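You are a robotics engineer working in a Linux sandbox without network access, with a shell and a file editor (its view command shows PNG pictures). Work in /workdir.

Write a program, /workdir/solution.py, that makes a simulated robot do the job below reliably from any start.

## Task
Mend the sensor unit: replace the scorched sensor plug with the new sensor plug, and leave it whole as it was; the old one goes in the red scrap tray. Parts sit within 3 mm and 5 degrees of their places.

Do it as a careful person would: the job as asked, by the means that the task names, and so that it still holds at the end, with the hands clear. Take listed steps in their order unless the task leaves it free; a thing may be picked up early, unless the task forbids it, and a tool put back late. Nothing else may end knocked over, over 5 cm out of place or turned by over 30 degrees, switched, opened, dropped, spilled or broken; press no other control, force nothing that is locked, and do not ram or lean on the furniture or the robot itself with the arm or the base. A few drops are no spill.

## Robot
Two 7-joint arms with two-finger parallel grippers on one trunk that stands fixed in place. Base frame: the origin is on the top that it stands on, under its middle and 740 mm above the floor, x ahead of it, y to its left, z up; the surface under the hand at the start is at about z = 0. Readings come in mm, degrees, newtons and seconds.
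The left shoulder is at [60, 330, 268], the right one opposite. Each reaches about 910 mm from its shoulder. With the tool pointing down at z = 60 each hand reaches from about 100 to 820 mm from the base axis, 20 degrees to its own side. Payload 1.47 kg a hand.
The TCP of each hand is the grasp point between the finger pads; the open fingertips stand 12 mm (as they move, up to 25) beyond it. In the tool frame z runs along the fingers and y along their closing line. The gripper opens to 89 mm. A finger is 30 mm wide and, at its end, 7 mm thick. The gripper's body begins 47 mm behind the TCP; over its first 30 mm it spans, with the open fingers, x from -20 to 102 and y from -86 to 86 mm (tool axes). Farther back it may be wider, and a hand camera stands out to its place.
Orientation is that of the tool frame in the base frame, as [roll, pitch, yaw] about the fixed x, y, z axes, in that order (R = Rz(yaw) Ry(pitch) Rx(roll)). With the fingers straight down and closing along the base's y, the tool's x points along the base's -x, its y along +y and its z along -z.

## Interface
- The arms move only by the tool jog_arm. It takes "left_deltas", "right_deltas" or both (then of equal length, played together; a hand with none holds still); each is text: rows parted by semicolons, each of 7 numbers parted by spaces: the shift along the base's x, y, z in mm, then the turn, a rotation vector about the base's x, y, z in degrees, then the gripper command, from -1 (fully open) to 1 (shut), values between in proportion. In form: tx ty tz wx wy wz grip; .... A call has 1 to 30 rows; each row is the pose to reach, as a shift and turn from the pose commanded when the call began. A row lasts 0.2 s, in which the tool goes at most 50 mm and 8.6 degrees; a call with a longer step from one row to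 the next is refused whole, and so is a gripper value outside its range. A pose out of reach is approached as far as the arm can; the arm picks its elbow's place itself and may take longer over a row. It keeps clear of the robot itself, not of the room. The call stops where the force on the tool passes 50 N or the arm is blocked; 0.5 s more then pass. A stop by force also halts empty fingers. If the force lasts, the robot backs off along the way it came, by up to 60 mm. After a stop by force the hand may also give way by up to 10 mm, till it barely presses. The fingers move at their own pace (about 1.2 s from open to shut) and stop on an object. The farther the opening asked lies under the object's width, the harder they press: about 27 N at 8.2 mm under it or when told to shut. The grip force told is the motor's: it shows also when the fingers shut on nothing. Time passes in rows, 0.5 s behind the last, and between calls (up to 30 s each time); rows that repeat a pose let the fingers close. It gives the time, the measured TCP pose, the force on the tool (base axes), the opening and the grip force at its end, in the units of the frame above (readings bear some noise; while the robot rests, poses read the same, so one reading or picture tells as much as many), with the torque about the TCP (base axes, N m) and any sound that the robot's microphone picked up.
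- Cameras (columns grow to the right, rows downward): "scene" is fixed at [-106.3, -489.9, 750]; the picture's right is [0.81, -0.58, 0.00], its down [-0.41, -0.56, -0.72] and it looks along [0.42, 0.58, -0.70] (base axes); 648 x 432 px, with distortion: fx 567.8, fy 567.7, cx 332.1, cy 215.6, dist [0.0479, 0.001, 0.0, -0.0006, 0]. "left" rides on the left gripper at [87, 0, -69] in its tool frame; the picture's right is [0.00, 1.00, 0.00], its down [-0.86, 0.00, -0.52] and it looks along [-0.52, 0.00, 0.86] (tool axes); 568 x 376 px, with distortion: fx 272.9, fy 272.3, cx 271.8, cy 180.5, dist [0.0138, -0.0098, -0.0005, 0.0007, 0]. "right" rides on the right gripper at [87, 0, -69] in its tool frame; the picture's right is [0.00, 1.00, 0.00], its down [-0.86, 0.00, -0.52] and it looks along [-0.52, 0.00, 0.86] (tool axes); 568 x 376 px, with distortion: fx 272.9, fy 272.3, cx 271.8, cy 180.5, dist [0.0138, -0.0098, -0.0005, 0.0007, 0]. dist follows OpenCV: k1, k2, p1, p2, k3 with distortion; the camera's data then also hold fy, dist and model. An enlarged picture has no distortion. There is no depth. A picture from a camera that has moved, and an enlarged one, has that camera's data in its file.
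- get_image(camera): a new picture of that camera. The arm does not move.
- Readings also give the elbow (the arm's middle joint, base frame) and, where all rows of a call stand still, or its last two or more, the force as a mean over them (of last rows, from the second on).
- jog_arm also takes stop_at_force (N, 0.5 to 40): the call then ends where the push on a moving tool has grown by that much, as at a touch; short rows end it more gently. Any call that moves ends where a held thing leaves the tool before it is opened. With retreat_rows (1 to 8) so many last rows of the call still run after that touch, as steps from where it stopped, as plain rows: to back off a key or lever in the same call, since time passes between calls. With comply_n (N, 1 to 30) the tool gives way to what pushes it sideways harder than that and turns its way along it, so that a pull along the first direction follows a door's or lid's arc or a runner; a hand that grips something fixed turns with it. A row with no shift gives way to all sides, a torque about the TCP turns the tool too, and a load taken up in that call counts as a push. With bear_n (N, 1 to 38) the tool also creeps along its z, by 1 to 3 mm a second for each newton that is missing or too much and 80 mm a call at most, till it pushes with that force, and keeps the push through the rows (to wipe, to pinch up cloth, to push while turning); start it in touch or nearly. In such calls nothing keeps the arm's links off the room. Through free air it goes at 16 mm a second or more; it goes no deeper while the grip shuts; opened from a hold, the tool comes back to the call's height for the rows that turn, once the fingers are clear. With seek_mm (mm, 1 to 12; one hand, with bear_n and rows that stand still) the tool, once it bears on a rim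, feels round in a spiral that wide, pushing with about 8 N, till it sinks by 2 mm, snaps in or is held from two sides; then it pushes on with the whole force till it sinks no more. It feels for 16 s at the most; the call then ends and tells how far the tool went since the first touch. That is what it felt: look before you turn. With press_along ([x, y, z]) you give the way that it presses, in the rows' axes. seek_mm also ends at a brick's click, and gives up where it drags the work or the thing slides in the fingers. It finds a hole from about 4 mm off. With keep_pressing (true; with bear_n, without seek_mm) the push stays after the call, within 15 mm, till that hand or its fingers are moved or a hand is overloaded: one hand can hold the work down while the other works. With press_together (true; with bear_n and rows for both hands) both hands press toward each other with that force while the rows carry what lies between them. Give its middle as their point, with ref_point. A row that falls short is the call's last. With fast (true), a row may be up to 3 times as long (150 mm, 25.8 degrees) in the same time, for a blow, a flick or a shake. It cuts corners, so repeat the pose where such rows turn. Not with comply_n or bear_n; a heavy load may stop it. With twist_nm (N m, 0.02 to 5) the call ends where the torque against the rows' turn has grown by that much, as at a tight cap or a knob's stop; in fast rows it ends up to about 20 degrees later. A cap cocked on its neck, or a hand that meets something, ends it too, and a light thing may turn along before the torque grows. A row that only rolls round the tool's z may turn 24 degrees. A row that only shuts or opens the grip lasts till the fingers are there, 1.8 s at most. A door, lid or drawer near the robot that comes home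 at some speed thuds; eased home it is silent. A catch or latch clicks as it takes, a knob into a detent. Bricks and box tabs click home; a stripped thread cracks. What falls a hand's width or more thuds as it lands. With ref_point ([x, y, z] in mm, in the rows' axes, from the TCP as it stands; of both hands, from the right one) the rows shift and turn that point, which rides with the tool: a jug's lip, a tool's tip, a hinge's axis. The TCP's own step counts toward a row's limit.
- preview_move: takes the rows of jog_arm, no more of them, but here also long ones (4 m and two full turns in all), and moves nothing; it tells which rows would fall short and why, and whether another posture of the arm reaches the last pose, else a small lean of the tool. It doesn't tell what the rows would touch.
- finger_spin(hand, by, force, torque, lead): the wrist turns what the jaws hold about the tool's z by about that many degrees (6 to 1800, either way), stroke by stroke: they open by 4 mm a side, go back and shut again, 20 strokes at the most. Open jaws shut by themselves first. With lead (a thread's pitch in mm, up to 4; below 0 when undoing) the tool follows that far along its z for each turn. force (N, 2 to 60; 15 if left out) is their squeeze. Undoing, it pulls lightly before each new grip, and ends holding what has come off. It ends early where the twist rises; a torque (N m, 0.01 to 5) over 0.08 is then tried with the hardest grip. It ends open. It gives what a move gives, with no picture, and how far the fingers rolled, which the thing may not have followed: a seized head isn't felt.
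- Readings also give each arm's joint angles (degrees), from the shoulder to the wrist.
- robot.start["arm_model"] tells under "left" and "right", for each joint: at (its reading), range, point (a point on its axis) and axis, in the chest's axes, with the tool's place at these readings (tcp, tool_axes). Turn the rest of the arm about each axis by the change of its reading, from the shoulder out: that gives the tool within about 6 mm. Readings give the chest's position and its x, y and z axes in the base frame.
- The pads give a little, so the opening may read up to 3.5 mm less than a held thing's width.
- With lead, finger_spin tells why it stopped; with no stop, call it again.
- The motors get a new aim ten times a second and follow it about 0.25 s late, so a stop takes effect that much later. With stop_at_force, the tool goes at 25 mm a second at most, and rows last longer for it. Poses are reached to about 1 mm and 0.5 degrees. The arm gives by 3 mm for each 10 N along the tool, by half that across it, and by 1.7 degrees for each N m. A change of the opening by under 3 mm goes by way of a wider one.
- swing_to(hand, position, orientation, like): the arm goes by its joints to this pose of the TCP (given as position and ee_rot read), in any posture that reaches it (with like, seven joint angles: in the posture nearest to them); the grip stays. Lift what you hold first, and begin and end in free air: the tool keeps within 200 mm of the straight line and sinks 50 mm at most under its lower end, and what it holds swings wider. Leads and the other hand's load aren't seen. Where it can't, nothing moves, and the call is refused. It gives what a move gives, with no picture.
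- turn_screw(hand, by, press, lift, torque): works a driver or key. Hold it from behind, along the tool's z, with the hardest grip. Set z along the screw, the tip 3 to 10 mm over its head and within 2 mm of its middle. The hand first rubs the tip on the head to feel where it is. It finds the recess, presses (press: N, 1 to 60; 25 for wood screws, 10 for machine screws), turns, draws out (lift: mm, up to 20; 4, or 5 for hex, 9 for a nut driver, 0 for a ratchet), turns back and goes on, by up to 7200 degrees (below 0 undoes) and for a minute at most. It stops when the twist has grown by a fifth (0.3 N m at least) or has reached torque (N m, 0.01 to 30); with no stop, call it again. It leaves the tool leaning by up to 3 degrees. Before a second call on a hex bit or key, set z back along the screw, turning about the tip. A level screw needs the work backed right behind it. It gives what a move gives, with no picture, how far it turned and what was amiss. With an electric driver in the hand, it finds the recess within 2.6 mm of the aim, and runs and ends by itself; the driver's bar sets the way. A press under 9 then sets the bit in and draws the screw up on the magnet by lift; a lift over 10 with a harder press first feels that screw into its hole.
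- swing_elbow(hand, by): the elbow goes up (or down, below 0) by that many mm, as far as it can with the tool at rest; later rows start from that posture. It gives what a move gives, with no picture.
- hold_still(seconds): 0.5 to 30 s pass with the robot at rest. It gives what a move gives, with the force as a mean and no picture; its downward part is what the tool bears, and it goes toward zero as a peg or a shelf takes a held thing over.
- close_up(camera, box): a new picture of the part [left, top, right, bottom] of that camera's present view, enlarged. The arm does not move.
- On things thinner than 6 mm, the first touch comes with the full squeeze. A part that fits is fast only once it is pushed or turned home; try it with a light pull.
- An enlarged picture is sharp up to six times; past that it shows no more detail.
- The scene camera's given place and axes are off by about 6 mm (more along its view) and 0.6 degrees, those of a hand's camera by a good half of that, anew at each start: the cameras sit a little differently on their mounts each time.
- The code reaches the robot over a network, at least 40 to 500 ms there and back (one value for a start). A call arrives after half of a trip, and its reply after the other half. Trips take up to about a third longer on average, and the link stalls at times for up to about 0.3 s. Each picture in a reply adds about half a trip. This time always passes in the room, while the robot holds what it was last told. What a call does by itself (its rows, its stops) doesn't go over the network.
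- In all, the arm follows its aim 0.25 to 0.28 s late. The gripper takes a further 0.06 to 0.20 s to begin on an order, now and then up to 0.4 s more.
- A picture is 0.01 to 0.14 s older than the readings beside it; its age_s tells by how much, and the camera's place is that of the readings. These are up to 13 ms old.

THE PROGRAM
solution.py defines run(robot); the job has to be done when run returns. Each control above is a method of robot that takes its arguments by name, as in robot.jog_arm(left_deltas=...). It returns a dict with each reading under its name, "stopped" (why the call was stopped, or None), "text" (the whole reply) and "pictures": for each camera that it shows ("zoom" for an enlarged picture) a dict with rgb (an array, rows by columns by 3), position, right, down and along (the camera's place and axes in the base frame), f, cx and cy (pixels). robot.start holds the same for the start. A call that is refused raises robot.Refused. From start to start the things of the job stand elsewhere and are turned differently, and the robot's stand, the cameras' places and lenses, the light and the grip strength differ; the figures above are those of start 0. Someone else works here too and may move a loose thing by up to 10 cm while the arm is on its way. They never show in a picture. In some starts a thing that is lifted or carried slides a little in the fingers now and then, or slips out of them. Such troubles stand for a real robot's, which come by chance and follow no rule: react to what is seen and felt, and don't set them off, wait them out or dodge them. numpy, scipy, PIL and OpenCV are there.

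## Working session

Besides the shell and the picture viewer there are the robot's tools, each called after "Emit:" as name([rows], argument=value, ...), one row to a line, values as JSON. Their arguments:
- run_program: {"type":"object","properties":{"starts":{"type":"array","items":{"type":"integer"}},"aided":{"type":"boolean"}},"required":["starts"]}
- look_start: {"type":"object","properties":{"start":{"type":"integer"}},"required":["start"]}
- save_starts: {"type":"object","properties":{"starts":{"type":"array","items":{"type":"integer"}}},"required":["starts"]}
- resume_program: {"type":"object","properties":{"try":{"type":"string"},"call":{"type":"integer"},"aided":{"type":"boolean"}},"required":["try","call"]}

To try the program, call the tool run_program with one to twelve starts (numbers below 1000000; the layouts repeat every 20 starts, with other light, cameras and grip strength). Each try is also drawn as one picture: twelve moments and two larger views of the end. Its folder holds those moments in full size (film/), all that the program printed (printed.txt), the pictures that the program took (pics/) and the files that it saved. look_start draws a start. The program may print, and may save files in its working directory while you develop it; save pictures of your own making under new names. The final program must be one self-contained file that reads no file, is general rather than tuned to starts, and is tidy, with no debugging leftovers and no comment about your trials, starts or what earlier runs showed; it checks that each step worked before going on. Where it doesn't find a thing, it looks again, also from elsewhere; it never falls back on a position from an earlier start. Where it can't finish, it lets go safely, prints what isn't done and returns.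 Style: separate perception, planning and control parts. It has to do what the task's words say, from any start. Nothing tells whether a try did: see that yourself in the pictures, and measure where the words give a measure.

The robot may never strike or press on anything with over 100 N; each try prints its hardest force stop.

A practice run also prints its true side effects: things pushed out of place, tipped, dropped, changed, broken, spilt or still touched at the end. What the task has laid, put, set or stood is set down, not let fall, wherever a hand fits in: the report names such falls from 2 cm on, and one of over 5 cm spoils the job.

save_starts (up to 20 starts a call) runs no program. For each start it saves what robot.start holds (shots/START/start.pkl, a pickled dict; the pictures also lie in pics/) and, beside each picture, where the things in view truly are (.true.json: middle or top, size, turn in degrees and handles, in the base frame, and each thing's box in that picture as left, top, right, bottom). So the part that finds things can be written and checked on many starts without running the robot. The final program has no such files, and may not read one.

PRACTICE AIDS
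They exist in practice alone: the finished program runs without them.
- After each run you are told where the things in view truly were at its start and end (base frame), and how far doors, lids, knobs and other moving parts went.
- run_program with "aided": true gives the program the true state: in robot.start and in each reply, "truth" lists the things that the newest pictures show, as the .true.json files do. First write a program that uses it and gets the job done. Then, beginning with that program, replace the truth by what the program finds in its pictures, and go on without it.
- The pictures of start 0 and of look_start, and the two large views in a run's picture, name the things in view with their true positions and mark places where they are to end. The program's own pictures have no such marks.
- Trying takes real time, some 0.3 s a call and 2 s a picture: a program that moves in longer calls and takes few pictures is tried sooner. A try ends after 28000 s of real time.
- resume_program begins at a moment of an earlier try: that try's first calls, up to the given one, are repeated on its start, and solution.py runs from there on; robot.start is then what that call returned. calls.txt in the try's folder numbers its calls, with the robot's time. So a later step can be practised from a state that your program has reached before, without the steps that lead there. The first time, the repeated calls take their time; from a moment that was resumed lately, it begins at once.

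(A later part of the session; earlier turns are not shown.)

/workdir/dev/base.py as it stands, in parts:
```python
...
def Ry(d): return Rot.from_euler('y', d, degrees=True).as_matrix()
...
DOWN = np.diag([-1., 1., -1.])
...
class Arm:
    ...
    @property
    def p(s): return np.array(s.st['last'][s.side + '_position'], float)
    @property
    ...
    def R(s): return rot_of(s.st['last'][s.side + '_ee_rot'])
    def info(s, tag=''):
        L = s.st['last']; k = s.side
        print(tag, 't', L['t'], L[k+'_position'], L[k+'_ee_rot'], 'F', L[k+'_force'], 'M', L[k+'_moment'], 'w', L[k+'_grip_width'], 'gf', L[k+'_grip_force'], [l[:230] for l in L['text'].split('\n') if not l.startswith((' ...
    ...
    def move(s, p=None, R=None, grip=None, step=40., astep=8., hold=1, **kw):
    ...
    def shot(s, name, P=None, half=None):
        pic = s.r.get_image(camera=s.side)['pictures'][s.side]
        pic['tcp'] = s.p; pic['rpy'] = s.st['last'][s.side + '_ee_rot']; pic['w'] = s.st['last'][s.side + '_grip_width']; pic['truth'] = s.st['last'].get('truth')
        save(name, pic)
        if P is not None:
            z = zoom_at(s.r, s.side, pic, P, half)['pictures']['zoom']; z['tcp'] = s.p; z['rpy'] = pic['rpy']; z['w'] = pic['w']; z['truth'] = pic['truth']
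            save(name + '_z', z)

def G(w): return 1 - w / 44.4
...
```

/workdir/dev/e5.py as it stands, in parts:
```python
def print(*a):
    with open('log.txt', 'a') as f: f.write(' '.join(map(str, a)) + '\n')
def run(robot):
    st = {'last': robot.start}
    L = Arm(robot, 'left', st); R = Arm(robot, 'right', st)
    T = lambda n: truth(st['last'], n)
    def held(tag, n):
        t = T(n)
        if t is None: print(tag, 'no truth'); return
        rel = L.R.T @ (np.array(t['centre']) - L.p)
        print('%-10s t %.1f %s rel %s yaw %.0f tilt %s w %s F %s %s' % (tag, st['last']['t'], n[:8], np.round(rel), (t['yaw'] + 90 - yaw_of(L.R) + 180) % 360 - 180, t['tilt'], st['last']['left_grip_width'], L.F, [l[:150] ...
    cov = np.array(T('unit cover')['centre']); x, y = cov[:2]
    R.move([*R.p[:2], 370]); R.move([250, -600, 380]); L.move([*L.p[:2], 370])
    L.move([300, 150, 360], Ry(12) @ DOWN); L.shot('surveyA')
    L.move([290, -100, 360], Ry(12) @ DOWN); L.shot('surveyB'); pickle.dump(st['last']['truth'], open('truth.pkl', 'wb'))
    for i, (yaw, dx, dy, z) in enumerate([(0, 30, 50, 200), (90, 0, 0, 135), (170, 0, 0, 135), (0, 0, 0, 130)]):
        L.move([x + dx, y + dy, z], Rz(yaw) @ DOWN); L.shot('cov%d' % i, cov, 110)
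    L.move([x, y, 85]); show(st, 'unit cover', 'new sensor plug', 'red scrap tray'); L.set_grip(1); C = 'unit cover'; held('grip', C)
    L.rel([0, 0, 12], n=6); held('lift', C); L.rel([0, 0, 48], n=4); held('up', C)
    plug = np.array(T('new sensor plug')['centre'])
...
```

View /workdir/tmp/a.png

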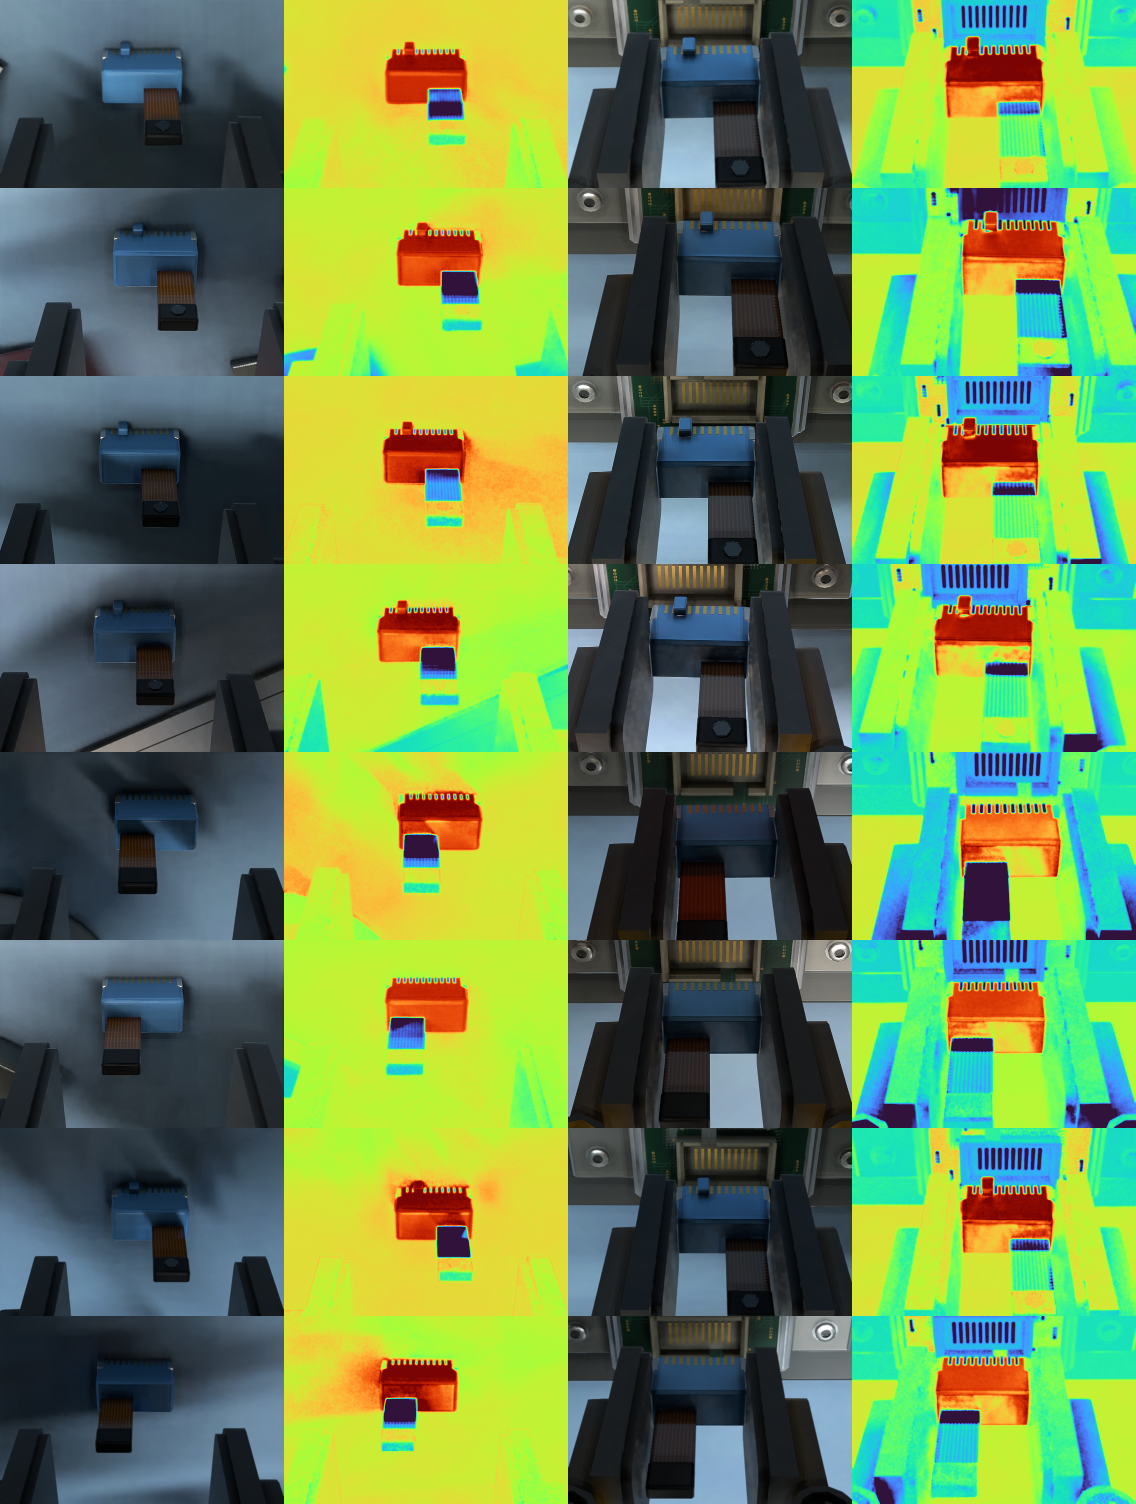

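```bash
cd /workdir; mkdir -p src; cat > src/10_geometry.py <<'EOF'
"""Replace the scorched plug of the sensor unit and close the unit again.

Lengths are in mm, angles in degrees, forces in N. Poses are 4 x 4 matrices in the base frame.
A part's frame has its origin in the middle of its foot, z up, and -x out of its front (the side
with the cover's window and the plug's key). Seated parts have the axes of the unit.
"""
import itertools
import math
from dataclasses import dataclass

import cv2
import numpy as np
from scipy import ndimage, optimize
from scipy.spatial.transform import Rotation


# ======================================================================================
# Geometry
# ======================================================================================

def shift(x=0.0, y=0.0, z=0.0):
    pose = np.eye(4)
    pose[:3, 3] = x, y, z
    return pose


def turn(x=0.0, y=0.0, z=0.0):
    """The turn by the rotation vector (x, y, z)."""
    pose = np.eye(4)
    pose[:3, :3] = cv2.Rodrigues(np.radians([x, y, z]))[0]
    return pose


def nudge(step):
    """The small motion (x, y, z, turn about x, y, z)."""
    return shift(*step[:3]) @ turn(*step[3:])


def apply(pose, points):
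    return np.asarray(points, float) @ pose[:3, :3].T + pose[:3, 3]


def invert(pose):
    return np.linalg.inv(pose)


def rotation_between(start, end):
    """The rotation vector, in base axes, that turns one pose's axes into the other's."""
    return Rotation.from_matrix(end[:3, :3] @ start[:3, :3].T).as_rotvec(degrees=True)


def angle_between(start, end):
    return float(np.linalg.norm(rotation_between(start, end)))


def distance_between(start, end):
    return float(np.linalg.norm(end[:3, 3] - start[:3, 3]))


def heading(pose):
    """The turn about the vertical of a part or a tool, read from its y axis."""
    return math.degrees(math.atan2(-pose[0, 1], pose[1, 1]))


def lean(pose):
    """The angle between a part's z axis and the vertical."""
    return math.degrees(math.acos(np.clip(pose[2, 2], -1.0, 1.0)))


@dataclass(frozen=True)
class Box:
    """A box of one colour, with edges rounded by bevel."""
    low: tuple
    high: tuple
    colour: str = ""
    bevel: float = 0.0

    @property
    def corners(self):
        return np.array(list(itertools.product(*zip(self.low, self.high))), float)

    def distance(self, points):
        """How far each point lies outside the box."""
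        outside = np.maximum(np.subtract(self.low, points), np.subtract(points, self.high))
        return np.linalg.norm(np.maximum(outside, 0.0), axis=-1)

    def hides(self, eye, points):
        """Whether the box stands between the eye and each point."""
        rays = points - eye
        rays = np.where(np.abs(rays) < 1e-9, 1e-9, rays)
        near, far = (self.low - eye) / rays, (self.high - eye) / rays
        enter, leave = np.minimum(near, far).max(axis=1), np.maximum(near, far).min(axis=1)
        return (enter < leave) & (enter < 1.0) & (leave > 0.0)
EOF
cat > dev/p0.py <<'EOF'
import sys, pickle
exec(open('/workdir/src/10_geometry.py').read())
# direction in log-RGB in which each colour stands out
CONTRAST = {"yellow": (1, 0, -1), "green": (-0.5, 1, -0.5), "blue": (-1, 0, 1), "brown": (1, 0, -1), "ribbon": (0.3, 0, -1), "black": (-.3, -.3, -.4), "red": (1, -1, 0), 'beige': (1,0,0)}

class View:
    def __init__(self, picture, mount=np.eye(4)):
        rgb = picture["rgb"]
        self.focal = np.array([picture["f"], picture.get("fy", picture["f"])])
        self.centre = np.array([picture["cx"], picture["cy"]])
        self.rgb = rgb.astype(np.float32)
        self.told = np.eye(4)
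        self.told[:3, :3] = Rotation.from_matrix(np.column_stack([picture[k] for k in ("right", "down", "along")])).as_matrix()
        self.told[:3, 3] = picture["position"]
        self.pose = self.told @ mount
        self.pic = picture
    def project(self, points, pose=None):
        local = apply(invert(self.pose if pose is None else pose), points)
        return local[..., :2] / local[..., 2:] * self.focal + self.centre

def outline(boxes, eye, spacing=1.5):
    """Points on the boxes' outlines as the eye sees them: place, edge direction, outward direction, box number."""
    found = []
    for number, box in enumerate(boxes):
        low, high = np.add(box.low, box.bevel), np.subtract(box.high, box.bevel)
        for axis, sa, sb in itertools.product(range(3), (-1, 1), (-1, 1)):
            a, b = (axis + 1) % 3, (axis + 2) % 3
            start = low.copy()
            start[a] = high[a] if sa > 0 else low[a]
            start[b] = high[b] if sb > 0 else low[b]
            sight = eye - start
            if (sight[a] * sa > 0) == (sight[b] * sb > 0):
                continue
            along = np.eye(3)[axis]
            out = np.cross(along, sight)
            out *= np.sign(out[a] * sa + out[b] * sb) / np.linalg.norm(out)
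            length = high[axis] - low[axis]
            count = int(length * 0.85 / spacing)
            if count < 1: continue
            points = start + out * box.bevel + np.outer(((np.arange(count) + .5) / count * 0.85 + 0.075) * length, along)
            seen = np.ones(count, bool)
            for other in boxes:
                if other is not box:
                    for d in (-0.5, 0.5): seen &= ~other.hides(eye, points + out * d + 0.3*sight/np.linalg.norm(sight))
            found += [(*p, *along, *out, number) for p in points[seen]]
    found = np.array(found)
    return found[:, :3], found[:, 3:6], found[:, 6:9], found[:, 9].astype(int)

def find_edges(view, boxes, pose, reach, spacing=1.5):
    eye = apply(invert(pose), view.pose[:3, 3])
    points, along, out, number = outline(boxes, eye, spacing)
    pixels = view.project(apply(pose, points))
    tangent = view.project(apply(pose, points + along * 0.1)) - pixels
    tangent /= np.linalg.norm(tangent, axis=1, keepdims=True)
    outward = view.project(apply(pose, points + out * 0.1)) - pixels
    normal = tangent[:, ::-1] * (1, -1)
    normal *= np.sign((normal * outward).sum(1, keepdims=True))
    steps = np.arange(-reach - 4, reach + 4.01, 0.5)
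    grid = pixels[:, None, None] + steps[:, None, None] * normal[:, None, None] + np.arange(-3, 4)[:, None] * tangent[:, None, None]
    H, W = view.rgb.shape[:2]
    inside = (pixels > 4).all(1) & (pixels < (W - 5, H - 5)).all(1)
    grid = grid.astype(np.float32).reshape(len(points), -1, 2)
    prof = cv2.remap(view.rgb, grid, None, cv2.INTER_LINEAR, borderMode=cv2.BORDER_REPLICATE).reshape(len(points), len(steps), 7, 3).mean(2)
    weights = np.array([CONTRAST.get(boxes[n].colour, (0,0,0)) for n in number])
    feat = np.einsum('nsc,nc->ns', np.log(prof + 6), weights)
    kernel = np.arange(-8, 9) * np.exp(-np.arange(-8, 9) ** 2 / 18.); kernel = -kernel / kernel[9:].sum()
    drop = ndimage.correlate1d(feat, kernel, axis=1)[:, 8:-8]
    best = (drop * np.exp(-0.5 * (steps[8:-8] / reach) ** 2)).argmax(1)
    rows = np.arange(len(points))
    strength = drop[rows, best]
    win = prof[rows[:, None], best[:, None] + 8 + np.arange(-6, 7)]
    a, b = win[:, :2].mean(1), win[:, -2:].mean(1)
    share = np.einsum('nsc,nc->ns', win - b[:, None], a - b) / (((a - b) ** 2).sum(1, keepdims=True) + 1e-6)
    offset = steps[best + 8] + (np.clip(share, 0, 1).sum(1) - 6.5) * 0.5
    good = inside & (strength > 0.1) & (best > 0) & (best < drop.shape[1] - 1)
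    return dict(points=points[good], normal=normal[good], target=(pixels + offset[:, None] * normal)[good], share=good.sum() / max(inside.sum(), 1), number=number[good], out=out[good], along=along[good], strength=strength[good])

def misfit(view, e, pose, cam=None):
    return ((view.project(apply(pose, e['points']), cam) - e['target']) * e['normal']).sum(1)

def refine(view, boxes, pose, slack, reaches=(12, 6, 3, 3), spacing=1.5):
    slack = np.array(slack, float); free = slack > 0
    def posed(v):
        s = np.zeros(6); s[free] = v * slack[free]
        return pose @ nudge(s)
    v = np.zeros(free.sum())
    for reach in reaches:
        e = find_edges(view, boxes, posed(v), reach, spacing)
        v = optimize.least_squares(lambda v: np.r_[misfit(view, e, posed(v)), v], v, loss='soft_l1' if reach > 4 else 'cauchy', f_scale=0.7).x
    return posed(v), e

def load(p): return pickle.load(open('/workdir/runs/' + p + '.pkl', 'rb'))
def tr(pic, name):
    for t in pic['truth']:
        if t['name'] == name and 'centre' in t: return t
def draw(view, boxes, pose, e=None, gain=1.0):
    im = np.clip(view.rgb * gain, 0, 255).astype(np.uint8)[..., ::-1].copy()
    pts = outline(boxes, apply(invert(pose), view.pose[:3, 3]), 0.7)[0]
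    for p in view.project(apply(pose, pts)):
        if 0 <= p[0] < im.shape[1] - 1 and 0 <= p[1] < im.shape[0] - 1: im[int(round(p[1])), int(round(p[0]))] = (0, 0, 255)
    if e is not None:
        for p in e['target']:
            if 0 <= p[0] < im.shape[1] - 1 and 0 <= p[1] < im.shape[0] - 1: im[int(round(p[1])), int(round(p[0]))] = (0, 255, 0)
    return im
def sheet(ims, cols, name='a'):
    h = max(i.shape[0] for i in ims); w = max(i.shape[1] for i in ims)
    W = np.zeros((h * ((len(ims) + cols - 1) // cols), w * cols, 3), np.uint8)
    for j, i in enumerate(ims): W[(j // cols) * h:(j // cols) * h + i.shape[0], (j % cols) * w:(j % cols) * w + i.shape[1]] = i
    cv2.imwrite('/workdir/tmp/%s.png' % name, W)

COVER = [Box((-23, -30, 0), (23, 30, 52), 'yellow', 0.6)]
def calib(run, cover=COVER, verbose=True):
    views = [View(load(f'{run}/cov{i}_z')) for i in range(4)]
    c = tr(views[0].pic, 'unit cover')['centre']; P0 = shift(c[0], c[1], 32)
    es = []
    for v in views:
        p, e = refine(v, cover, P0, (5, 5, 5, 0.5, 0.5, 2), (30, 15, 6, 3, 3)); es.append(e); v.fit = p
    def res(x):
        m = nudge(x[:6]); P = P0 @ nudge([x[6], x[7], 0, 0, 0, x[8]])
        return np.concatenate([misfit(v, e, P, v.told @ m) for v, e in zip(views, es)] + [x[:6] / (3, 3, 3, .4, .4, .4)])
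    r = optimize.least_squares(res, np.zeros(9), loss='cauchy', f_scale=0.7)
    if verbose: print(run, np.round(r.x, 2), 'rms', np.round(np.median(np.abs(r.fun)) * 1.48, 2), [round(e['share'], 2) for e in es])
    return nudge(r.x[:6]), views, es, P0 @ nudge([r.x[6], r.x[7], 0, 0, 0, r.x[8]])
EOF
cat > dev/t1.py <<'EOF'
exec(open('/workdir/dev/p0.py').read())
ims=[]
for s in [0,1,3,6,7,9,11,13,16,17]:
    m,views,es,P=calib(f'008_start{s}')
    if s in (1,16):
        for v,e in list(zip(views,es))[:3]:
            v.pose=v.told@m; ims.append(draw(v,COVER,P,e))
sheet(ims,2)
EOF
time python3 dev/t1.py
```

```text
008_start0 [-0.3  -0.2  -1.21 -0.02  0.35  0.18 -0.17 -0.13  0.05] rms 0.42 [np.float64(0.84), np.float64(1.0), np.float64(1.0), np.float64(1.0)]
008_start1 [-5.15  1.67  5.27  0.04  0.35 -0.19 -0.02 -0.15  0.19] rms 0.37 [np.float64(0.99), np.float64(1.0), np.float64(1.0), np.float64(1.0)]
008_start3 [ 1.13 -2.29 -1.95 -0.08 -0.1   0.43 -0.1  -0.27 -0.45] rms 0.43 [np.float64(0.84), np.float64(1.0), np.float64(1.0), np.float64(1.0)]
008_start6 [ 2.14  1.79  2.74  0.01  0.33 -0.49 -0.02  0.48  0.18] rms 0.41 [np.float64(0.76), np.float64(1.0), np.float64(1.0), np.float64(1.0)]
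008_start7 [ 0.91  0.26 -3.65  0.46  0.31 -0.77 -0.03 -0.36  0.51] rms 0.44 [np.float64(0.88), np.float64(1.0), np.float64(1.0), np.float64(1.0)]
008_start9 [-3.9  -0.86  0.49 -0.36  0.11  0.11 -0.22  0.04 -0.07] rms 0.51 [np.float64(0.98), np.float64(1.0), np.float64(1.0), np.float64(0.97)]
008_start11 [-1.    1.42 -1.28  0.05  0.48 -0.43 -0.18  0.02  0.28] rms 0.37 [np.float64(0.98), np.float64(1.0), np.float64(1.0), np.float64(1.0)]
008_start13 [-3.63 -2.61 -5.69  0.26  0.43 -0.21 -0.18  0.39  0.26] rms 0.5 [np.float64(0.83), np.float64(1.0), np.float64(1.0), np.float64(1.0)]
008_start16 [ 1.13 -3.47 -1.15 -0.49 -0.02  0.38  0.23  0.13 -0.49] rms 0.55 [np.float64(0.78), np.float64(1.0), np.float64(1.0), np.float64(1.0)]
008_start17 [ 1.58 -1.26 -8.83 -0.25  0.59 -0.33  0.29  0.06  0.3 ] rms 0.46 [np.float64(0.83), np.float64(1.0), np.float64(0.99), np.float64(1.0)]
real	0m9.733s
user	0m9.552s
sys	0m0.296s
```

View /workdir/tmp/a.png

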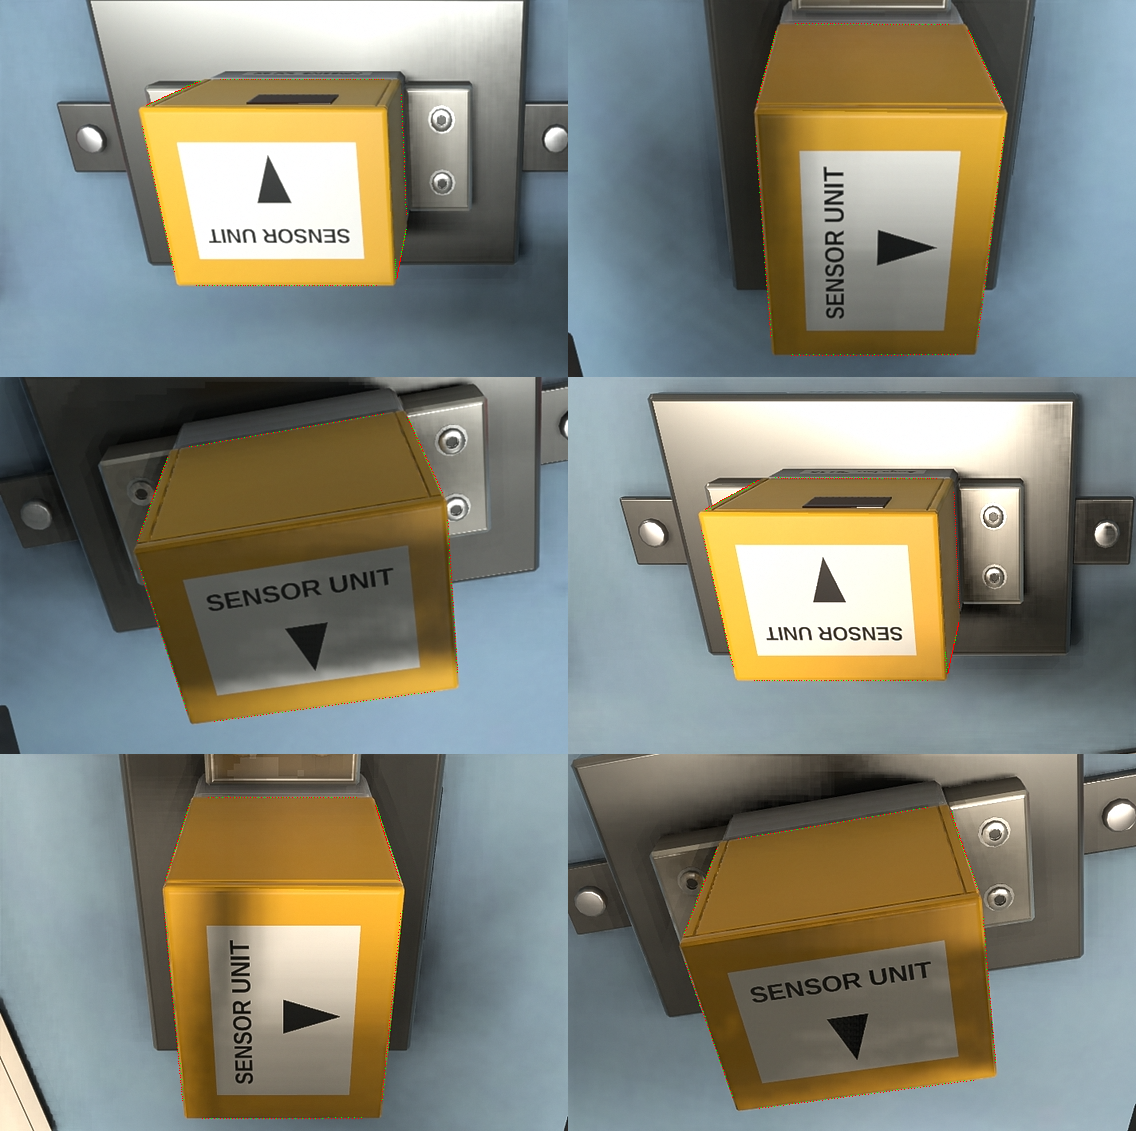

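```bash
cd /workdir; cat > dev/t2.py <<'EOF'
exec(open('/workdir/dev/p0.py').read())
mounts={}
for s in [0,1,3,6,7,9,11,13,16,17]:
    mounts[s]=calib(f'008_start{s}',verbose=False)[0]
pickle.dump(mounts,open('tmp/mounts.pkl','wb'))
for s in [0,1,6]:
    for n in ['cov0_z','cov1_z','cov2_z','cov3_z','old_z']:
        p=load(f'008_start{s}/{n}'); R=Rotation.from_euler('xyz',p['rpy'],degrees=True).as_matrix(); v=View(p)
        print(s,n,np.round(R.T@(p['position']-p['tcp']),2),np.round(Rotation.from_matrix(R.T@v.told[:3,:3]).as_euler('ZYX',degrees=True),2),p['age_s'])
def up(p,k=2,gain=1.5,crop=None):
    im=np.clip(p['rgb'][...,::-1]*gain,0,255).astype(np.uint8)
    return cv2.resize(im,None,fx=k,fy=k,interpolation=cv2.INTER_CUBIC)
# rectified views of the unit at several heights
def rect(v,P,z,k=12,hx=26,hy=34):
    ys,xs=np.meshgrid(np.arange(-hy*k,hy*k)/k,np.arange(-hx*k,hx*k)/k)
    pts=apply(P,np.stack([xs,ys,np.full_like(xs,z)],-1)); g=v.project(pts).astype(np.float32)
    im=np.clip(cv2.remap(v.rgb,g,None,cv2.INTER_CUBIC)*1.6,0,255).astype(np.uint8)[...,::-1].copy()
    for t in range(-30,31,2):
        cv2.line(im,((t+hy)*k,hx*k-4),((t+hy)*k,hx*k+4+6*(t%10==0)),(0,0,255),1); cv2.line(im,(hy*k-4,(t+hx)*k),(hy*k+4+6*(t%10==0),(t+hx)*k),(0,0,255),1)
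    return im
v=View(load('008_start11/old_z'),mounts[11]); v2=View(load('008_start11/seated_z'),mounts[11])
sheet([rect(v,shift(305,60,0),39),rect(v2,shift(305,60,0),39)],1)
EOF
python3 dev/t2.py
```

```text
0 cov0_z [ 86.78  -0.4  -69.45] [ 8.995e+01  4.000e-02 -3.112e+01] 0.049
0 cov1_z [ 87.02   0.32 -69.75] [ 9.003e+01 -5.000e-02 -3.118e+01] 0.027
0 cov2_z [ 86.64   0.28 -69.7 ] [ 9.005e+01 -2.000e-02 -3.113e+01] 0.031
0 cov3_z [ 86.72  -0.45 -69.45] [ 8.988e+01  1.000e-02 -3.114e+01] 0.03
0 old_z [ 86.94  -0.41 -69.5 ] [ 89.97  -0.   -31.21] 0.055
1 cov0_z [ 87.02  -0.73 -69.55] [ 89.96   0.1  -31.18] 0.043
1 cov1_z [ 86.9    0.25 -69.6 ] [ 9.009e+01  3.000e-02 -3.115e+01] 0.022
1 cov2_z [ 86.87   0.49 -69.55] [ 9.002e+01 -2.000e-02 -3.114e+01] 0.014
1 cov3_z [ 86.7  -0.4 -69.7] [ 8.990e+01  2.000e-02 -3.115e+01] 0.04
1 old_z [ 8.65e+01 -1.00e-02 -6.97e+01] [ 8.999e+01 -6.000e-02 -3.111e+01] 0.032
6 cov0_z [ 86.7   -0.27 -69.9 ] [ 9.001e+01  8.000e-02 -3.122e+01] 0.036
6 cov1_z [ 86.04  -0.   -69.55] [ 9.005e+01  6.000e-02 -3.121e+01] 0.033
6 cov2_z [ 86.5   -0.23 -69.55] [ 9.012e+01 -5.000e-02 -3.110e+01] 0.017
6 cov3_z [ 8.674e+01  5.000e-02 -6.950e+01] [ 8.998e+01  5.000e-02 -3.116e+01] 0.024
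6 old_z [ 86.76   0.45 -69.7 ] [ 9.001e+01 -1.000e-02 -3.118e+01] 0.026
```

View /workdir/tmp/a.png

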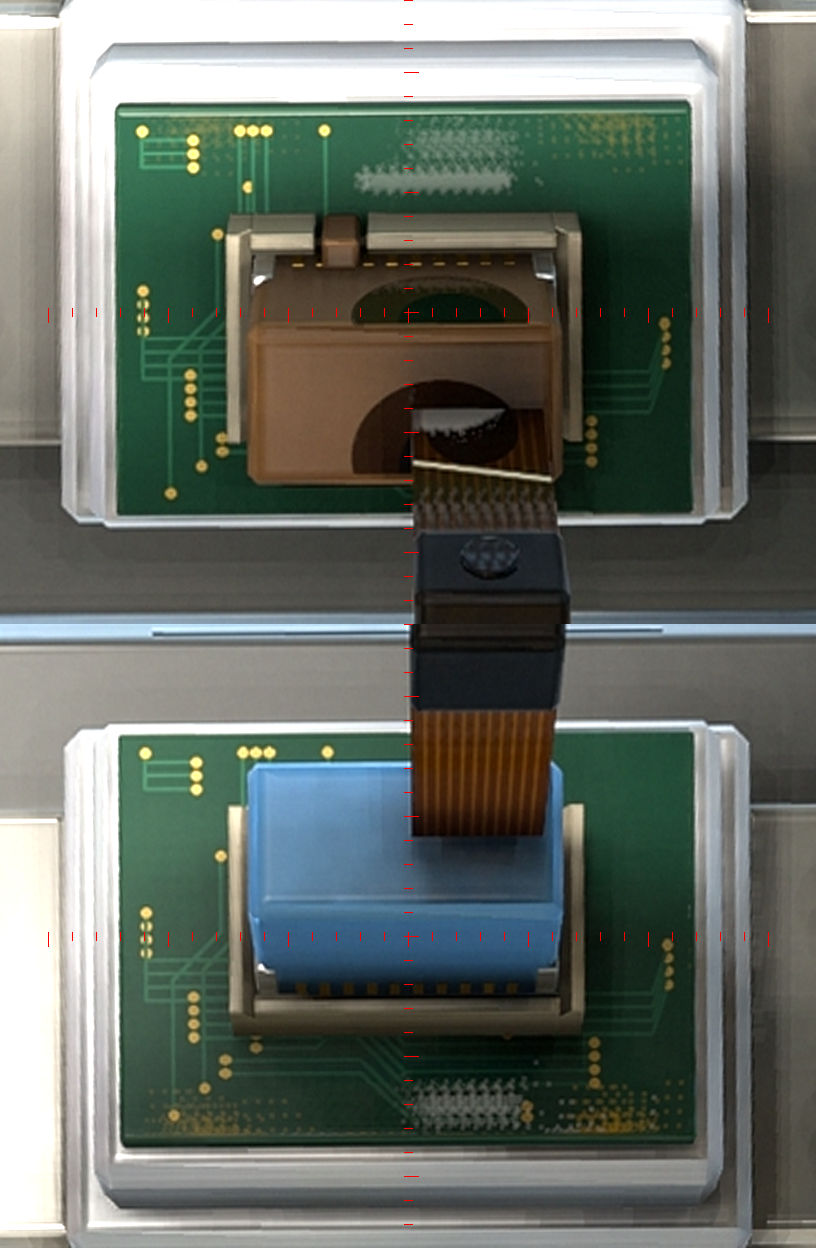

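```bash
cd /workdir; cat > dev/t3.py <<'EOF'
exec(open('/workdir/dev/p0.py').read())
data={}
for s in [0,1,3,6,7,9,11,13,16,17]:
    m,views,es,P=calib(f'008_start{s}',verbose=False); data[s]=(views,es,P)
for mode in (0,1,0.5):
    out=[]
    for s,(views,es,P) in data.items():
        c = tr(views[0].pic, 'unit cover')['centre']; P0 = shift(c[0], c[1], 32)
        tolds=[]
        for v in views:
            R=v.told[:3,:3]@Rotation.from_euler('ZYX',[90,0,-31.15],degrees=True).as_matrix().T
            t=v.told.copy(); t[:3,3]=(1-mode)*t[:3,3]+mode*(v.pic['tcp']+R@[86.75,0,-69.6]); tolds.append(t)
        def res(x):
            m = nudge(x[:6]); P = P0 @ nudge([x[6], x[7], 0, 0, 0, x[8]])
            return np.concatenate([misfit(v, e, P, t @ m) + x[9] for v, e,t in zip(views, es,tolds)] + [x[:6] / (3, 3, 5, .4, .4, .4)])
        r = optimize.least_squares(res, np.zeros(10), loss='cauchy', f_scale=0.7)
        out.append([*r.x[3:],np.median(np.abs(r.fun))*1.48])
    print(mode); print(np.round(np.mean(out,0),2)); print(np.round(np.std(out,0),2))
EOF
python3 dev/t3.py
cat > dev/t4.py <<'EOF'
exec(open('/workdir/dev/p0.py').read())
mounts=pickle.load(open('tmp/mounts.pkl','rb'))
PLUG=[Box((-6,-12,0),(6,12,13),'blue',0.8),Box((-0.6,0.5,13),(0.6,10.5,31),'ribbon',0),Box((-2,0.3,31),(2,10.7,38),'black',0.5),Box((-8,-7,0),(-5,-4,4.5),'blue',0.4)]
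BOARD=[Box((-17,-24,37.5),(17,24,39),'green',0.2)]
ims=[]
for s,n in [(11,'seated_z'),(0,'seated_z'),(1,'new_z'),(11,'new_z'),(3,'above_z'),(11,'above_z')]:
    v=View(load(f'008_start{s}/{n}'),mounts[s]); t=tr(v.pic,'new sensor plug')
    P=shift(*t['centre'][:2],t['foot_top_z'][0])@turn(0,0,t['yaw']+90)@shift(1,0,0)
    P2,e=refine(v,PLUG,P,(2,2,.1 if n!='above_z' else 1,.1,.1 if n!='above_z' else 1,2),(12,8,5,4),0.7)
    print(s,n,np.round(P2[:3,3]-P[:3,3],2),e['share'])
    im=draw(v,PLUG,P2,e,1.8); c=v.project(apply(P2,(0,0,18))).astype(int); x0=max(c[0]-140,0); y0=min(max(c[1]-140,0),377-300)
    ims.append(cv2.resize(im[y0:y0+300,x0:x0+280],None,fx=1.7,fy=1.7,interpolation=cv2.INTER_NEAREST))
sheet(ims,3)
EOF
python3 dev/t4.py
```

```text
0
[-0.09  0.14 -0.04 -0.03  0.03 -0.04 -0.27  0.42]
[0.28 0.27 0.42 0.17 0.25 0.36 0.18 0.06]
1
[-0.03  0.12 -0.16 -0.03  0.09  0.09 -0.08  0.47]
[0.2  0.21 0.34 0.1  0.09 0.27 0.26 0.06]
0.5
[-0.05  0.15 -0.11 -0.03  0.06  0.04 -0.15  0.4 ]
[0.22 0.22 0.34 0.11 0.14 0.24 0.2  0.06]
11 seated_z [-1.56  0.12  0.  ] 1.0
0 seated_z [1.98 0.52 0.02] 0.968421052631579
1 new_z [ 0.34 -0.51 -0.01] 0.8983050847457628
11 new_z [1.82 1.16 0.07] 0.9402173913043478
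3 above_z [ 0.43 -0.3  -2.23] 0.8827160493827161
11 above_z [-1.65 -0.37 -3.17] 0.8765432098765432
```

View /workdir/tmp/a.png

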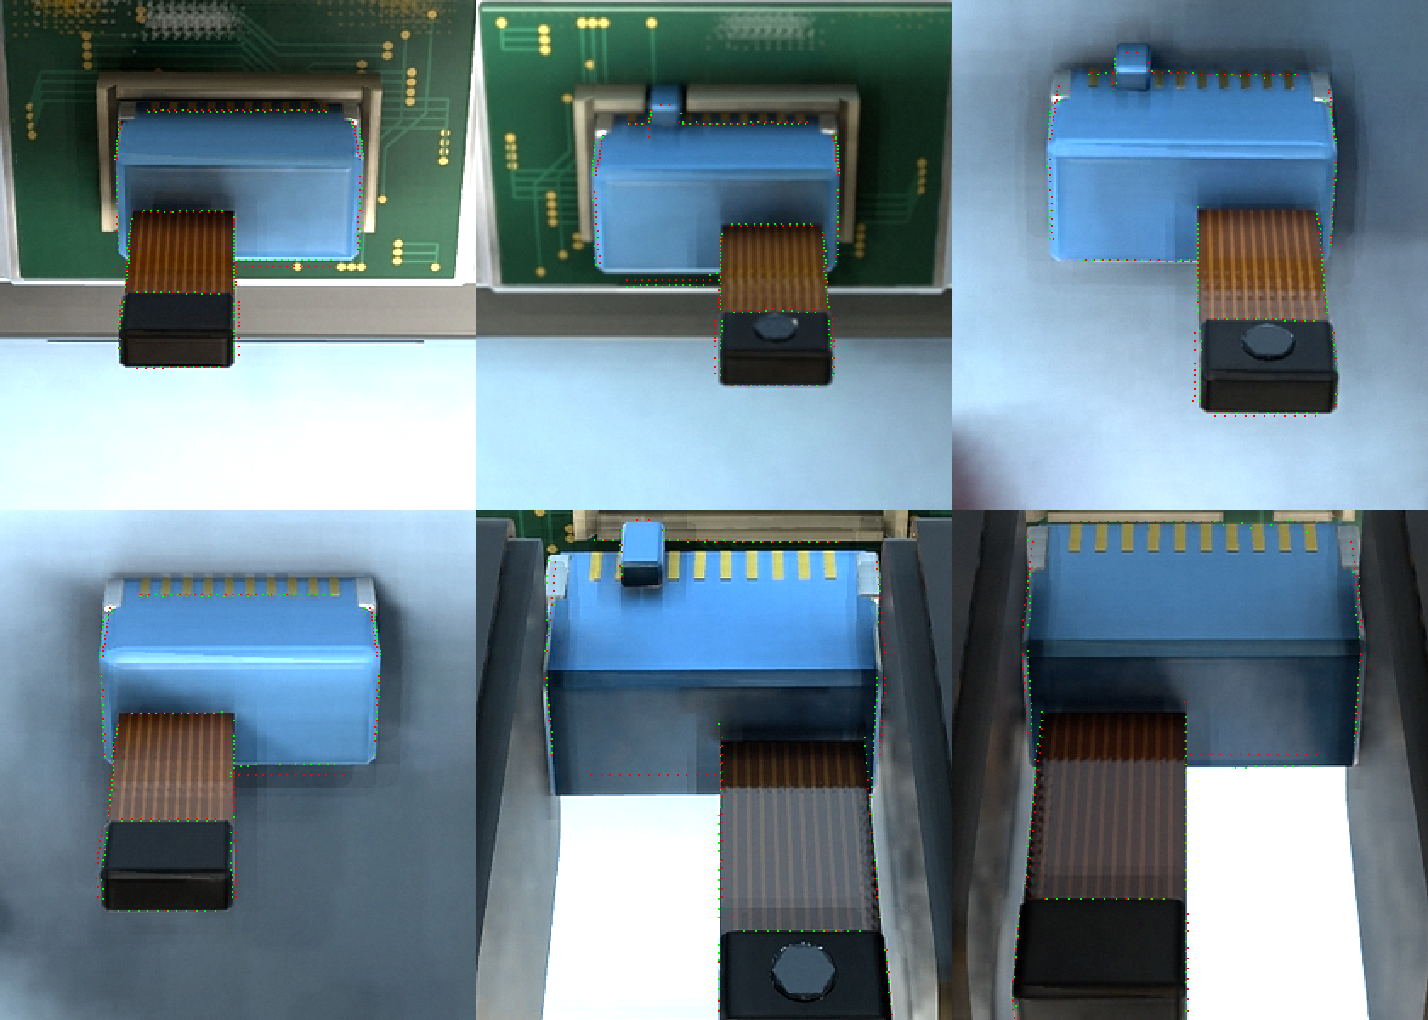

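```bash
cd /workdir; python3 - <<'EOF'
s=open('dev/p0.py').read()
s=s.replace('''        self.pose = self.told @ mount
''','''        if 'tcp' in picture:
            self.tool = shift(*picture['tcp']); self.tool[:3, :3] = Rotation.from_euler('xyz', picture['rpy'], degrees=True).as_matrix()
            self.told = self.tool @ NOMINAL
        self.pose = self.told @ mount
''').replace("class View:","NOMINAL = shift(86.75, 0, -69.6); NOMINAL[:3, :3] = Rotation.from_euler('ZYX', [90, 0, -31.15], degrees=True).as_matrix()\nclass View:").replace("(3, 3, 3, .4","(3, 3, 5, .4")
open('dev/p0.py','w').write(s)
EOF
cat > dev/t5.py <<'EOF'
exec(open('/workdir/dev/p0.py').read())
mounts={s:calib(f'008_start{s}',verbose=False)[0] for s in [0,1,3,6,7,9,11,13,16,17]}
pickle.dump(mounts,open('tmp/mounts.pkl','wb'))
names='hx hy h rx ry0 ry1 hz0 hdx hy0 hy1 top cx'.split()
d0=np.array([6,12,14,0.5,0.5,10.5,32,2,0.5,10.5,38,0.])
def plug(d):
    hx,hy,h,rx,ry0,ry1,hz0,hdx,hy0,hy1,top,cx=d
    return [Box((-hx,-hy,0),(hx,hy,h),'blue',0.6),Box((cx-rx,ry0,h),(cx+rx,ry1,hz0),'ribbon',0),Box((cx-hdx,hy0,hz0),(cx+hdx,hy1,top),'black',0.4)]
def rescale(e,old,new):
    # move the edge points with their box
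    pts=e['points'].copy()
    for k,(a,b) in enumerate(zip(old,new)):
        m=e['number']==k; pts[m]=b.low+(pts[m]-a.low)/np.subtract(a.high,a.low)*np.subtract(b.high,b.low)
    return dict(e,points=pts)
items=[]
for s in [0,1,3,6,7,9,11,13,17]:
    for n in ['new_z','seated_z','newgrip_z']:
        v=View(load(f'008_start{s}/{n}'),mounts[s]); t=tr(v.pic,'new sensor plug')
        P=shift(*t['centre'][:2],t['foot_top_z'][0])@turn(0,0,t['yaw']+90)@shift(1,0,0)
        if n=='newgrip_z' and t['tilt']: continue
        items.append([v,P,n,s,P.copy()])
d=d0.copy()
for it,reach in enumerate((10,8,5,4,3)):
    M=plug(d); es=[]
    for x in items:
        e=find_edges(x[0],M,x[1],reach,0.7)
        if x[2]=='seated_z':
            k=e['points'][:,2]>5; e={a:(b[k] if a!='share' else b) for a,b in e.items()}
        es.append(e)
    def res(z):
        M2=plug(z[:12]); out=[(z[:12]-d0)*np.array([1]*10+[10,1])]
        for i,(x,e) in enumerate(zip(items,es)):
            q=z[12+3*i:15+3*i]; P=x[1]@nudge([q[0],q[1],0,0,0,q[2]])
            out+=[misfit(x[0],rescale(e,M,M2),P),(P[:2,3]-x[4][:2,3])*(20 if x[2]=='seated_z' else 4)]
        return np.concatenate(out)
    r=optimize.least_squares(res,np.r_[d,np.zeros(3*len(items))],loss='soft_l1',f_scale=1,max_nfev=15)
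    d=r.x[:12]
    for i,x in enumerate(items): q=r.x[12+3*i:15+3*i]; x[1]=x[1]@nudge([q[0],q[1],0,0,0,q[2]])
    print(dict(zip(names,np.round(d,2).tolist())),np.median(np.abs(r.fun))*1.48)
for x in items: print(x[3],x[2],np.round((invert(x[4])@x[1])[:2,3],2),round(heading(invert(x[4])@x[1]),1),end=' | ')
# board
b0=np.array([17,24,38.8]); items=[]
for s in [0,1,3,6,7,9,11,13,17]:
    for n in ['old_z','seated_z']:
        v=View(load(f'008_start{s}/{n}'),mounts[s]); c=tr(load(f'008_start{s}/cov0_z'),'unit cover')['centre']; items.append((v,shift(c[0],c[1],0)))
board=lambda b:[Box((-b[0],-b[1],b[2]-1),(b[0],b[1],b[2]),'green',0.2)]
b=b0
for reach in (8,4,3):
    M=board(b); es=[find_edges(v,M,P,reach,1) for v,P in items]
    r=optimize.least_squares(lambda z:np.concatenate([misfit(v,rescale(e,M,board(z)),P) for (v,P),e in zip(items,es)]),b,loss='cauchy'); b=r.x; print('\n',b,np.median(np.abs(r.fun))*1.48)
for v,P in items:
    P2,e=refine(v,board(b),P,(2,2,0,0,0,2),(8,4,3),1); print(np.round(P2[:2,3]-P[:2,3],2),round(heading(P2),2),end=' | ')
EOF
time python3 dev/t5.py
```

```text
{'hx': 6.01, 'hy': 11.9, 'h': 13.91, 'rx': -0.05, 'ry0': 0.56, 'ry1': 10.54, 'hz0': 31.49, 'hdx': 1.85, 'hy0': 0.66, 'hy1': 10.42, 'top': 38.14, 'cx': -0.12} 0.7678623940710788
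{'hx': 6.1, 'hy': 11.92, 'h': 13.74, 'rx': -0.13, 'ry0': 0.54, 'ry1': 10.54, 'hz0': 31.42, 'hdx': 1.82, 'hy0': 0.65, 'hy1': 10.41, 'top': 38.13, 'cx': -0.1} 0.7073288962992955
{'hx': 6.16, 'hy': 11.93, 'h': 13.62, 'rx': -0.16, 'ry0': 0.54, 'ry1': 10.55, 'hz0': 31.34, 'hdx': 1.81, 'hy0': 0.65, 'hy1': 10.41, 'top': 38.08, 'cx': -0.1} 0.674709836009993
{'hx': 6.19, 'hy': 11.94, 'h': 13.54, 'rx': -0.18, 'ry0': 0.54, 'ry1': 10.57, 'hz0': 31.27, 'hdx': 1.8, 'hy0': 0.65, 'hy1': 10.42, 'top': 38.06, 'cx': -0.1} 0.6258281932529539
{'hx': 6.24, 'hy': 11.96, 'h': 13.38, 'rx': -0.24, 'ry0': 0.54, 'ry1': 10.58, 'hz0': 31.19, 'hdx': 1.78, 'hy0': 0.66, 'hy1': 10.43, 'top': 38.02, 'cx': -0.11} 0.5616366694638053
0 new_z [0.44 0.21] -0.2 | 0 seated_z [0.01 0.46] 5.5 | 1 new_z [-0.3  -0.47] -1.5 | 1 seated_z [-0.21  0.33] 0.1 | 3 new_z [-0.71  0.05] -0.1 | 3 seated_z [-0.12  0.11] -0.1 | 3 newgrip_z [0.08 0.26] 0.2 | 6 new_z [0.39 0.32] 0.6 | 6 seated_z [-0.05  0.17] 1.2 | 7 new_z [0.56 0.48] -1.3 | 7 seated_z [-0.26  0.03] 0.0 | 9 new_z [ 0.03 -0.04] 0.3 | 9 seated_z [-0.07  0.09] 0.3 | 11 new_z [-0.18 -0.13] -0.3 | 11 seated_z [-0.13  0.39] -0.2 | 11 newgrip_z [-0.7   0.25] -0.2 | 13 new_z [ 0.87 -0.24] -1.4 | 13 seated_z [0.09 0.07] -0.2 | 13 newgrip_z [1.21 0.48] -0.4 | 17 new_z [-0.04 -0.4 ] 0.1 | 17 seated_z [0.1  0.52] -0.6 | 17 newgrip_z [-0.79  0.19] 0.5 | 
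 [17.1150423  23.99296548 39.23085263] 1.2306126276162095

 [17.13211969 23.99134413 39.24875783] 1.1208784829146277

 [17.13982766 23.99927366 39.25637509] 1.0181054269486036
[0.11 0.54] -0.16 | [-0.54  0.5 ] -0.17 | [-0.12 -0.03] -0.24 | [-0.07  0.3 ] -0.25 | [0.93 0.68] 0.12 | [0.09 0.11] 0.11 | [-0.03  0.05] 0.61 | [0.12 0.07] 0.62 | [-0.26 -0.05] -0.18 | [-0.13  0.01] -0.13 | [ 0.03 -0.5 ] 0.25 | [-0.18  0.08] 0.15 | [0.12 0.33] 0.19 | [-0.2   0.37] -0.19 | [-0.06 -0.02] -0.49 | [0.08 0.09] -0.33 | [-0.18  0.31] -0.12 | [0.01 0.37] 0.01 | 
real	0m33.576s
user	0m36.697s
sys	0m0.348s
```

```bash
cd /workdir; cat > dev/e6.py <<'EOF'
def run(robot):
    st = {'last': robot.start}
    L = Arm(robot, 'left', st); R = Arm(robot, 'right', st)
    R.move([*R.p[:2], 370]); R.move([300, -560, 380]); L.move([*L.p[:2], 370], grip=G(4))
    L.move([320, 160, 400], Ry(18) @ DOWN, hold=3); L.info(); L.shot('surveyA')
    L.move([320, -120, 400], Ry(18) @ DOWN, hold=3); L.info(); L.shot('surveyB')
    L.move([280, 50, 200], DOWN, grip=G(40))
    def pv(A, p, yaw, show=False):
        rows = []
        n = max(1, math.ceil(abs(yaw) / 90))
        for i in range(n): rows.append([*((np.array([p[0], p[1], 125]) - A.cp) * (i + 1) / n), 0, 0, yaw * (i + 1) / n, G(40)])
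        rows.append([*(np.array(p) - A.cp), 0, 0, yaw, G(40)])
        r = robot.preview_move(**{A.side + '_deltas': '; '.join(' '.join('%.2f' % v for v in r) for r in rows)})
        if show: print(p, yaw, r)
        return r['text']
    pv(L, (217, 218, 32), 79, True); pv(L, (150, 250, 32), 0, True); pv(L, (250, 50, 32), -100, True); pv(L, (250, 50, 32), 270, True); pv(L, (60, 0, 32), 0, True)
    out = {}
    for A, sg in ((L, 1), (R, -1)):
        for p in [(101, 17), (70, 90), (70, -90), (120, -150), (160, 200), (200, 250), (217, 218), (260, 300), (420, -80), (215, -340)]:
            out[A.side, p] = [pv(A, (*p, 32), sg * yaw) for yaw in (-30, 30, 90, 150, 210, 270, 310)]
        if sg == 1: L.move([300, 300, 380]); L.move([300, 560, 380]); R.move([280, -50, 380]); R.move([280, -50, 200], grip=G(40))
    pickle.dump(out, open('out.pkl', 'wb'))
EOF
cat dev/base.py dev/e6.py > solution.py
```

```text
(no output)
```

Emit:
run_program(starts=[9])

```text
start 9: the program ran to its end; ended at 53 s after 157 calls; force stops 0; side effects: none; picture: runs/009_start9/film.png
truly, at the start (base frame, mm): new sensor plug middle [101.0, 17.0, 19.0], turned -43.0 degrees; unit cover middle [255.0, 10.0, 58.0], turned -90.0 degrees; red scrap tray top [372.0, 11.0, 3.0], turned 21.0 degrees; sensor unit leaflet middle [563.0, 73.0, 133.0], turned -92.0 degrees; red scrap tray middle [372.0, 11.0, 15.0], turned 21.0 degrees; sensor board middle [317.0, -373.0, 17.0], turned -91.0 degrees; sensor board middle [233.0, -373.0, 17.0], turned -88.0 degrees; board rest middle [275.0, -410.0, 6.0], turned -90.0 degrees
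truly, at the end (base frame, mm): new sensor plug middle [101.0, 17.0, 19.0], turned -43.0 degrees; unit cover middle [255.0, 10.0, 58.0], turned -90.0 degrees; red scrap tray top [372.0, 11.0, 3.0], turned 21.0 degrees; red scrap tray middle [372.0, 11.0, 15.0], turned 21.0 degrees; sensor unit leaflet middle [563.0, 73.0, 133.0], turned -92.0 degrees; sensor board middle [233.0, -373.0, 17.0], turned -88.0 degrees; sensor board middle [317.0, -373.0, 17.0], turned -91.0 degrees; board rest middle [275.0, -410.0, 6.0], turned -90.0 degrees; sensor board middle [317.0, -447.0, 17.0], turned -87.0 degrees; sensor board middle [233.0, -447.0, 17.0], turned -93.0 degrees
 t 7.9 [319.1, 159.3, 401.7] [180.0, -17.8, -179.9] F [0.1, 0.4, 0.2] M [-0.01, -0.01, -0.02] w 4.3 gf 0.1 
 t 11.1 [318.3, -120.9, 399.4] [180.0, -17.8, -179.9] F [0.3, 0.2, 0.5] M [0.01, 0.02, 0.0] w 4.3 gf 0.0 
(217, 218, 32) 79 {'stopped': None, 'text': 'every row is in reach', 'every row is in reach': '', 'pictures': {}}
(150, 250, 32) 0 {'stopped': None, 'text': 'left hand would fall short: row 2 (row 2: joint 2, 4 at its end (1 is at the shoulder); short by 88.0 mm and 0.0 degrees; no clear posture reaches the last pose from here; it does with the tool turned by [11.0, 11.0, 0.0] degrees about the base axes)', 'left hand would fall short': 'row 2 (row 2: joint 2, 4 at its end (1 is at the shoulder); short by 88.0 mm and 0.0 degrees; no clear posture reaches the last pose from here; it does with the tool turned by [11.0, 11.0, 0.0] degrees about the base axes)', 'pictures': {}}
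(250, 50, 32) -100 {'stopped': None, 'text': 'every row is in reach', 'every row is in reach': '', 'pictures': {}}
(250, 50, 32) 270 {'stopped': None, 'text': 'every row is in reach', 'every row is in reach': '', 'pictures': {}}
(60, 0, 32) 0 {'stopped': None, 'text': "left hand would fall short: row 1, 2 (row 1: the arm would meet the robot's body; short by 39.0 mm and 0.0 degrees; no clear posture reaches the last pose from here)", 'left hand would fall short': "row 1, 2 (row 1: the arm would meet the robot's body; short by 39.0 mm and 0.0 degrees; no clear posture reaches the last pose from here)", 'pictures': {}}
```

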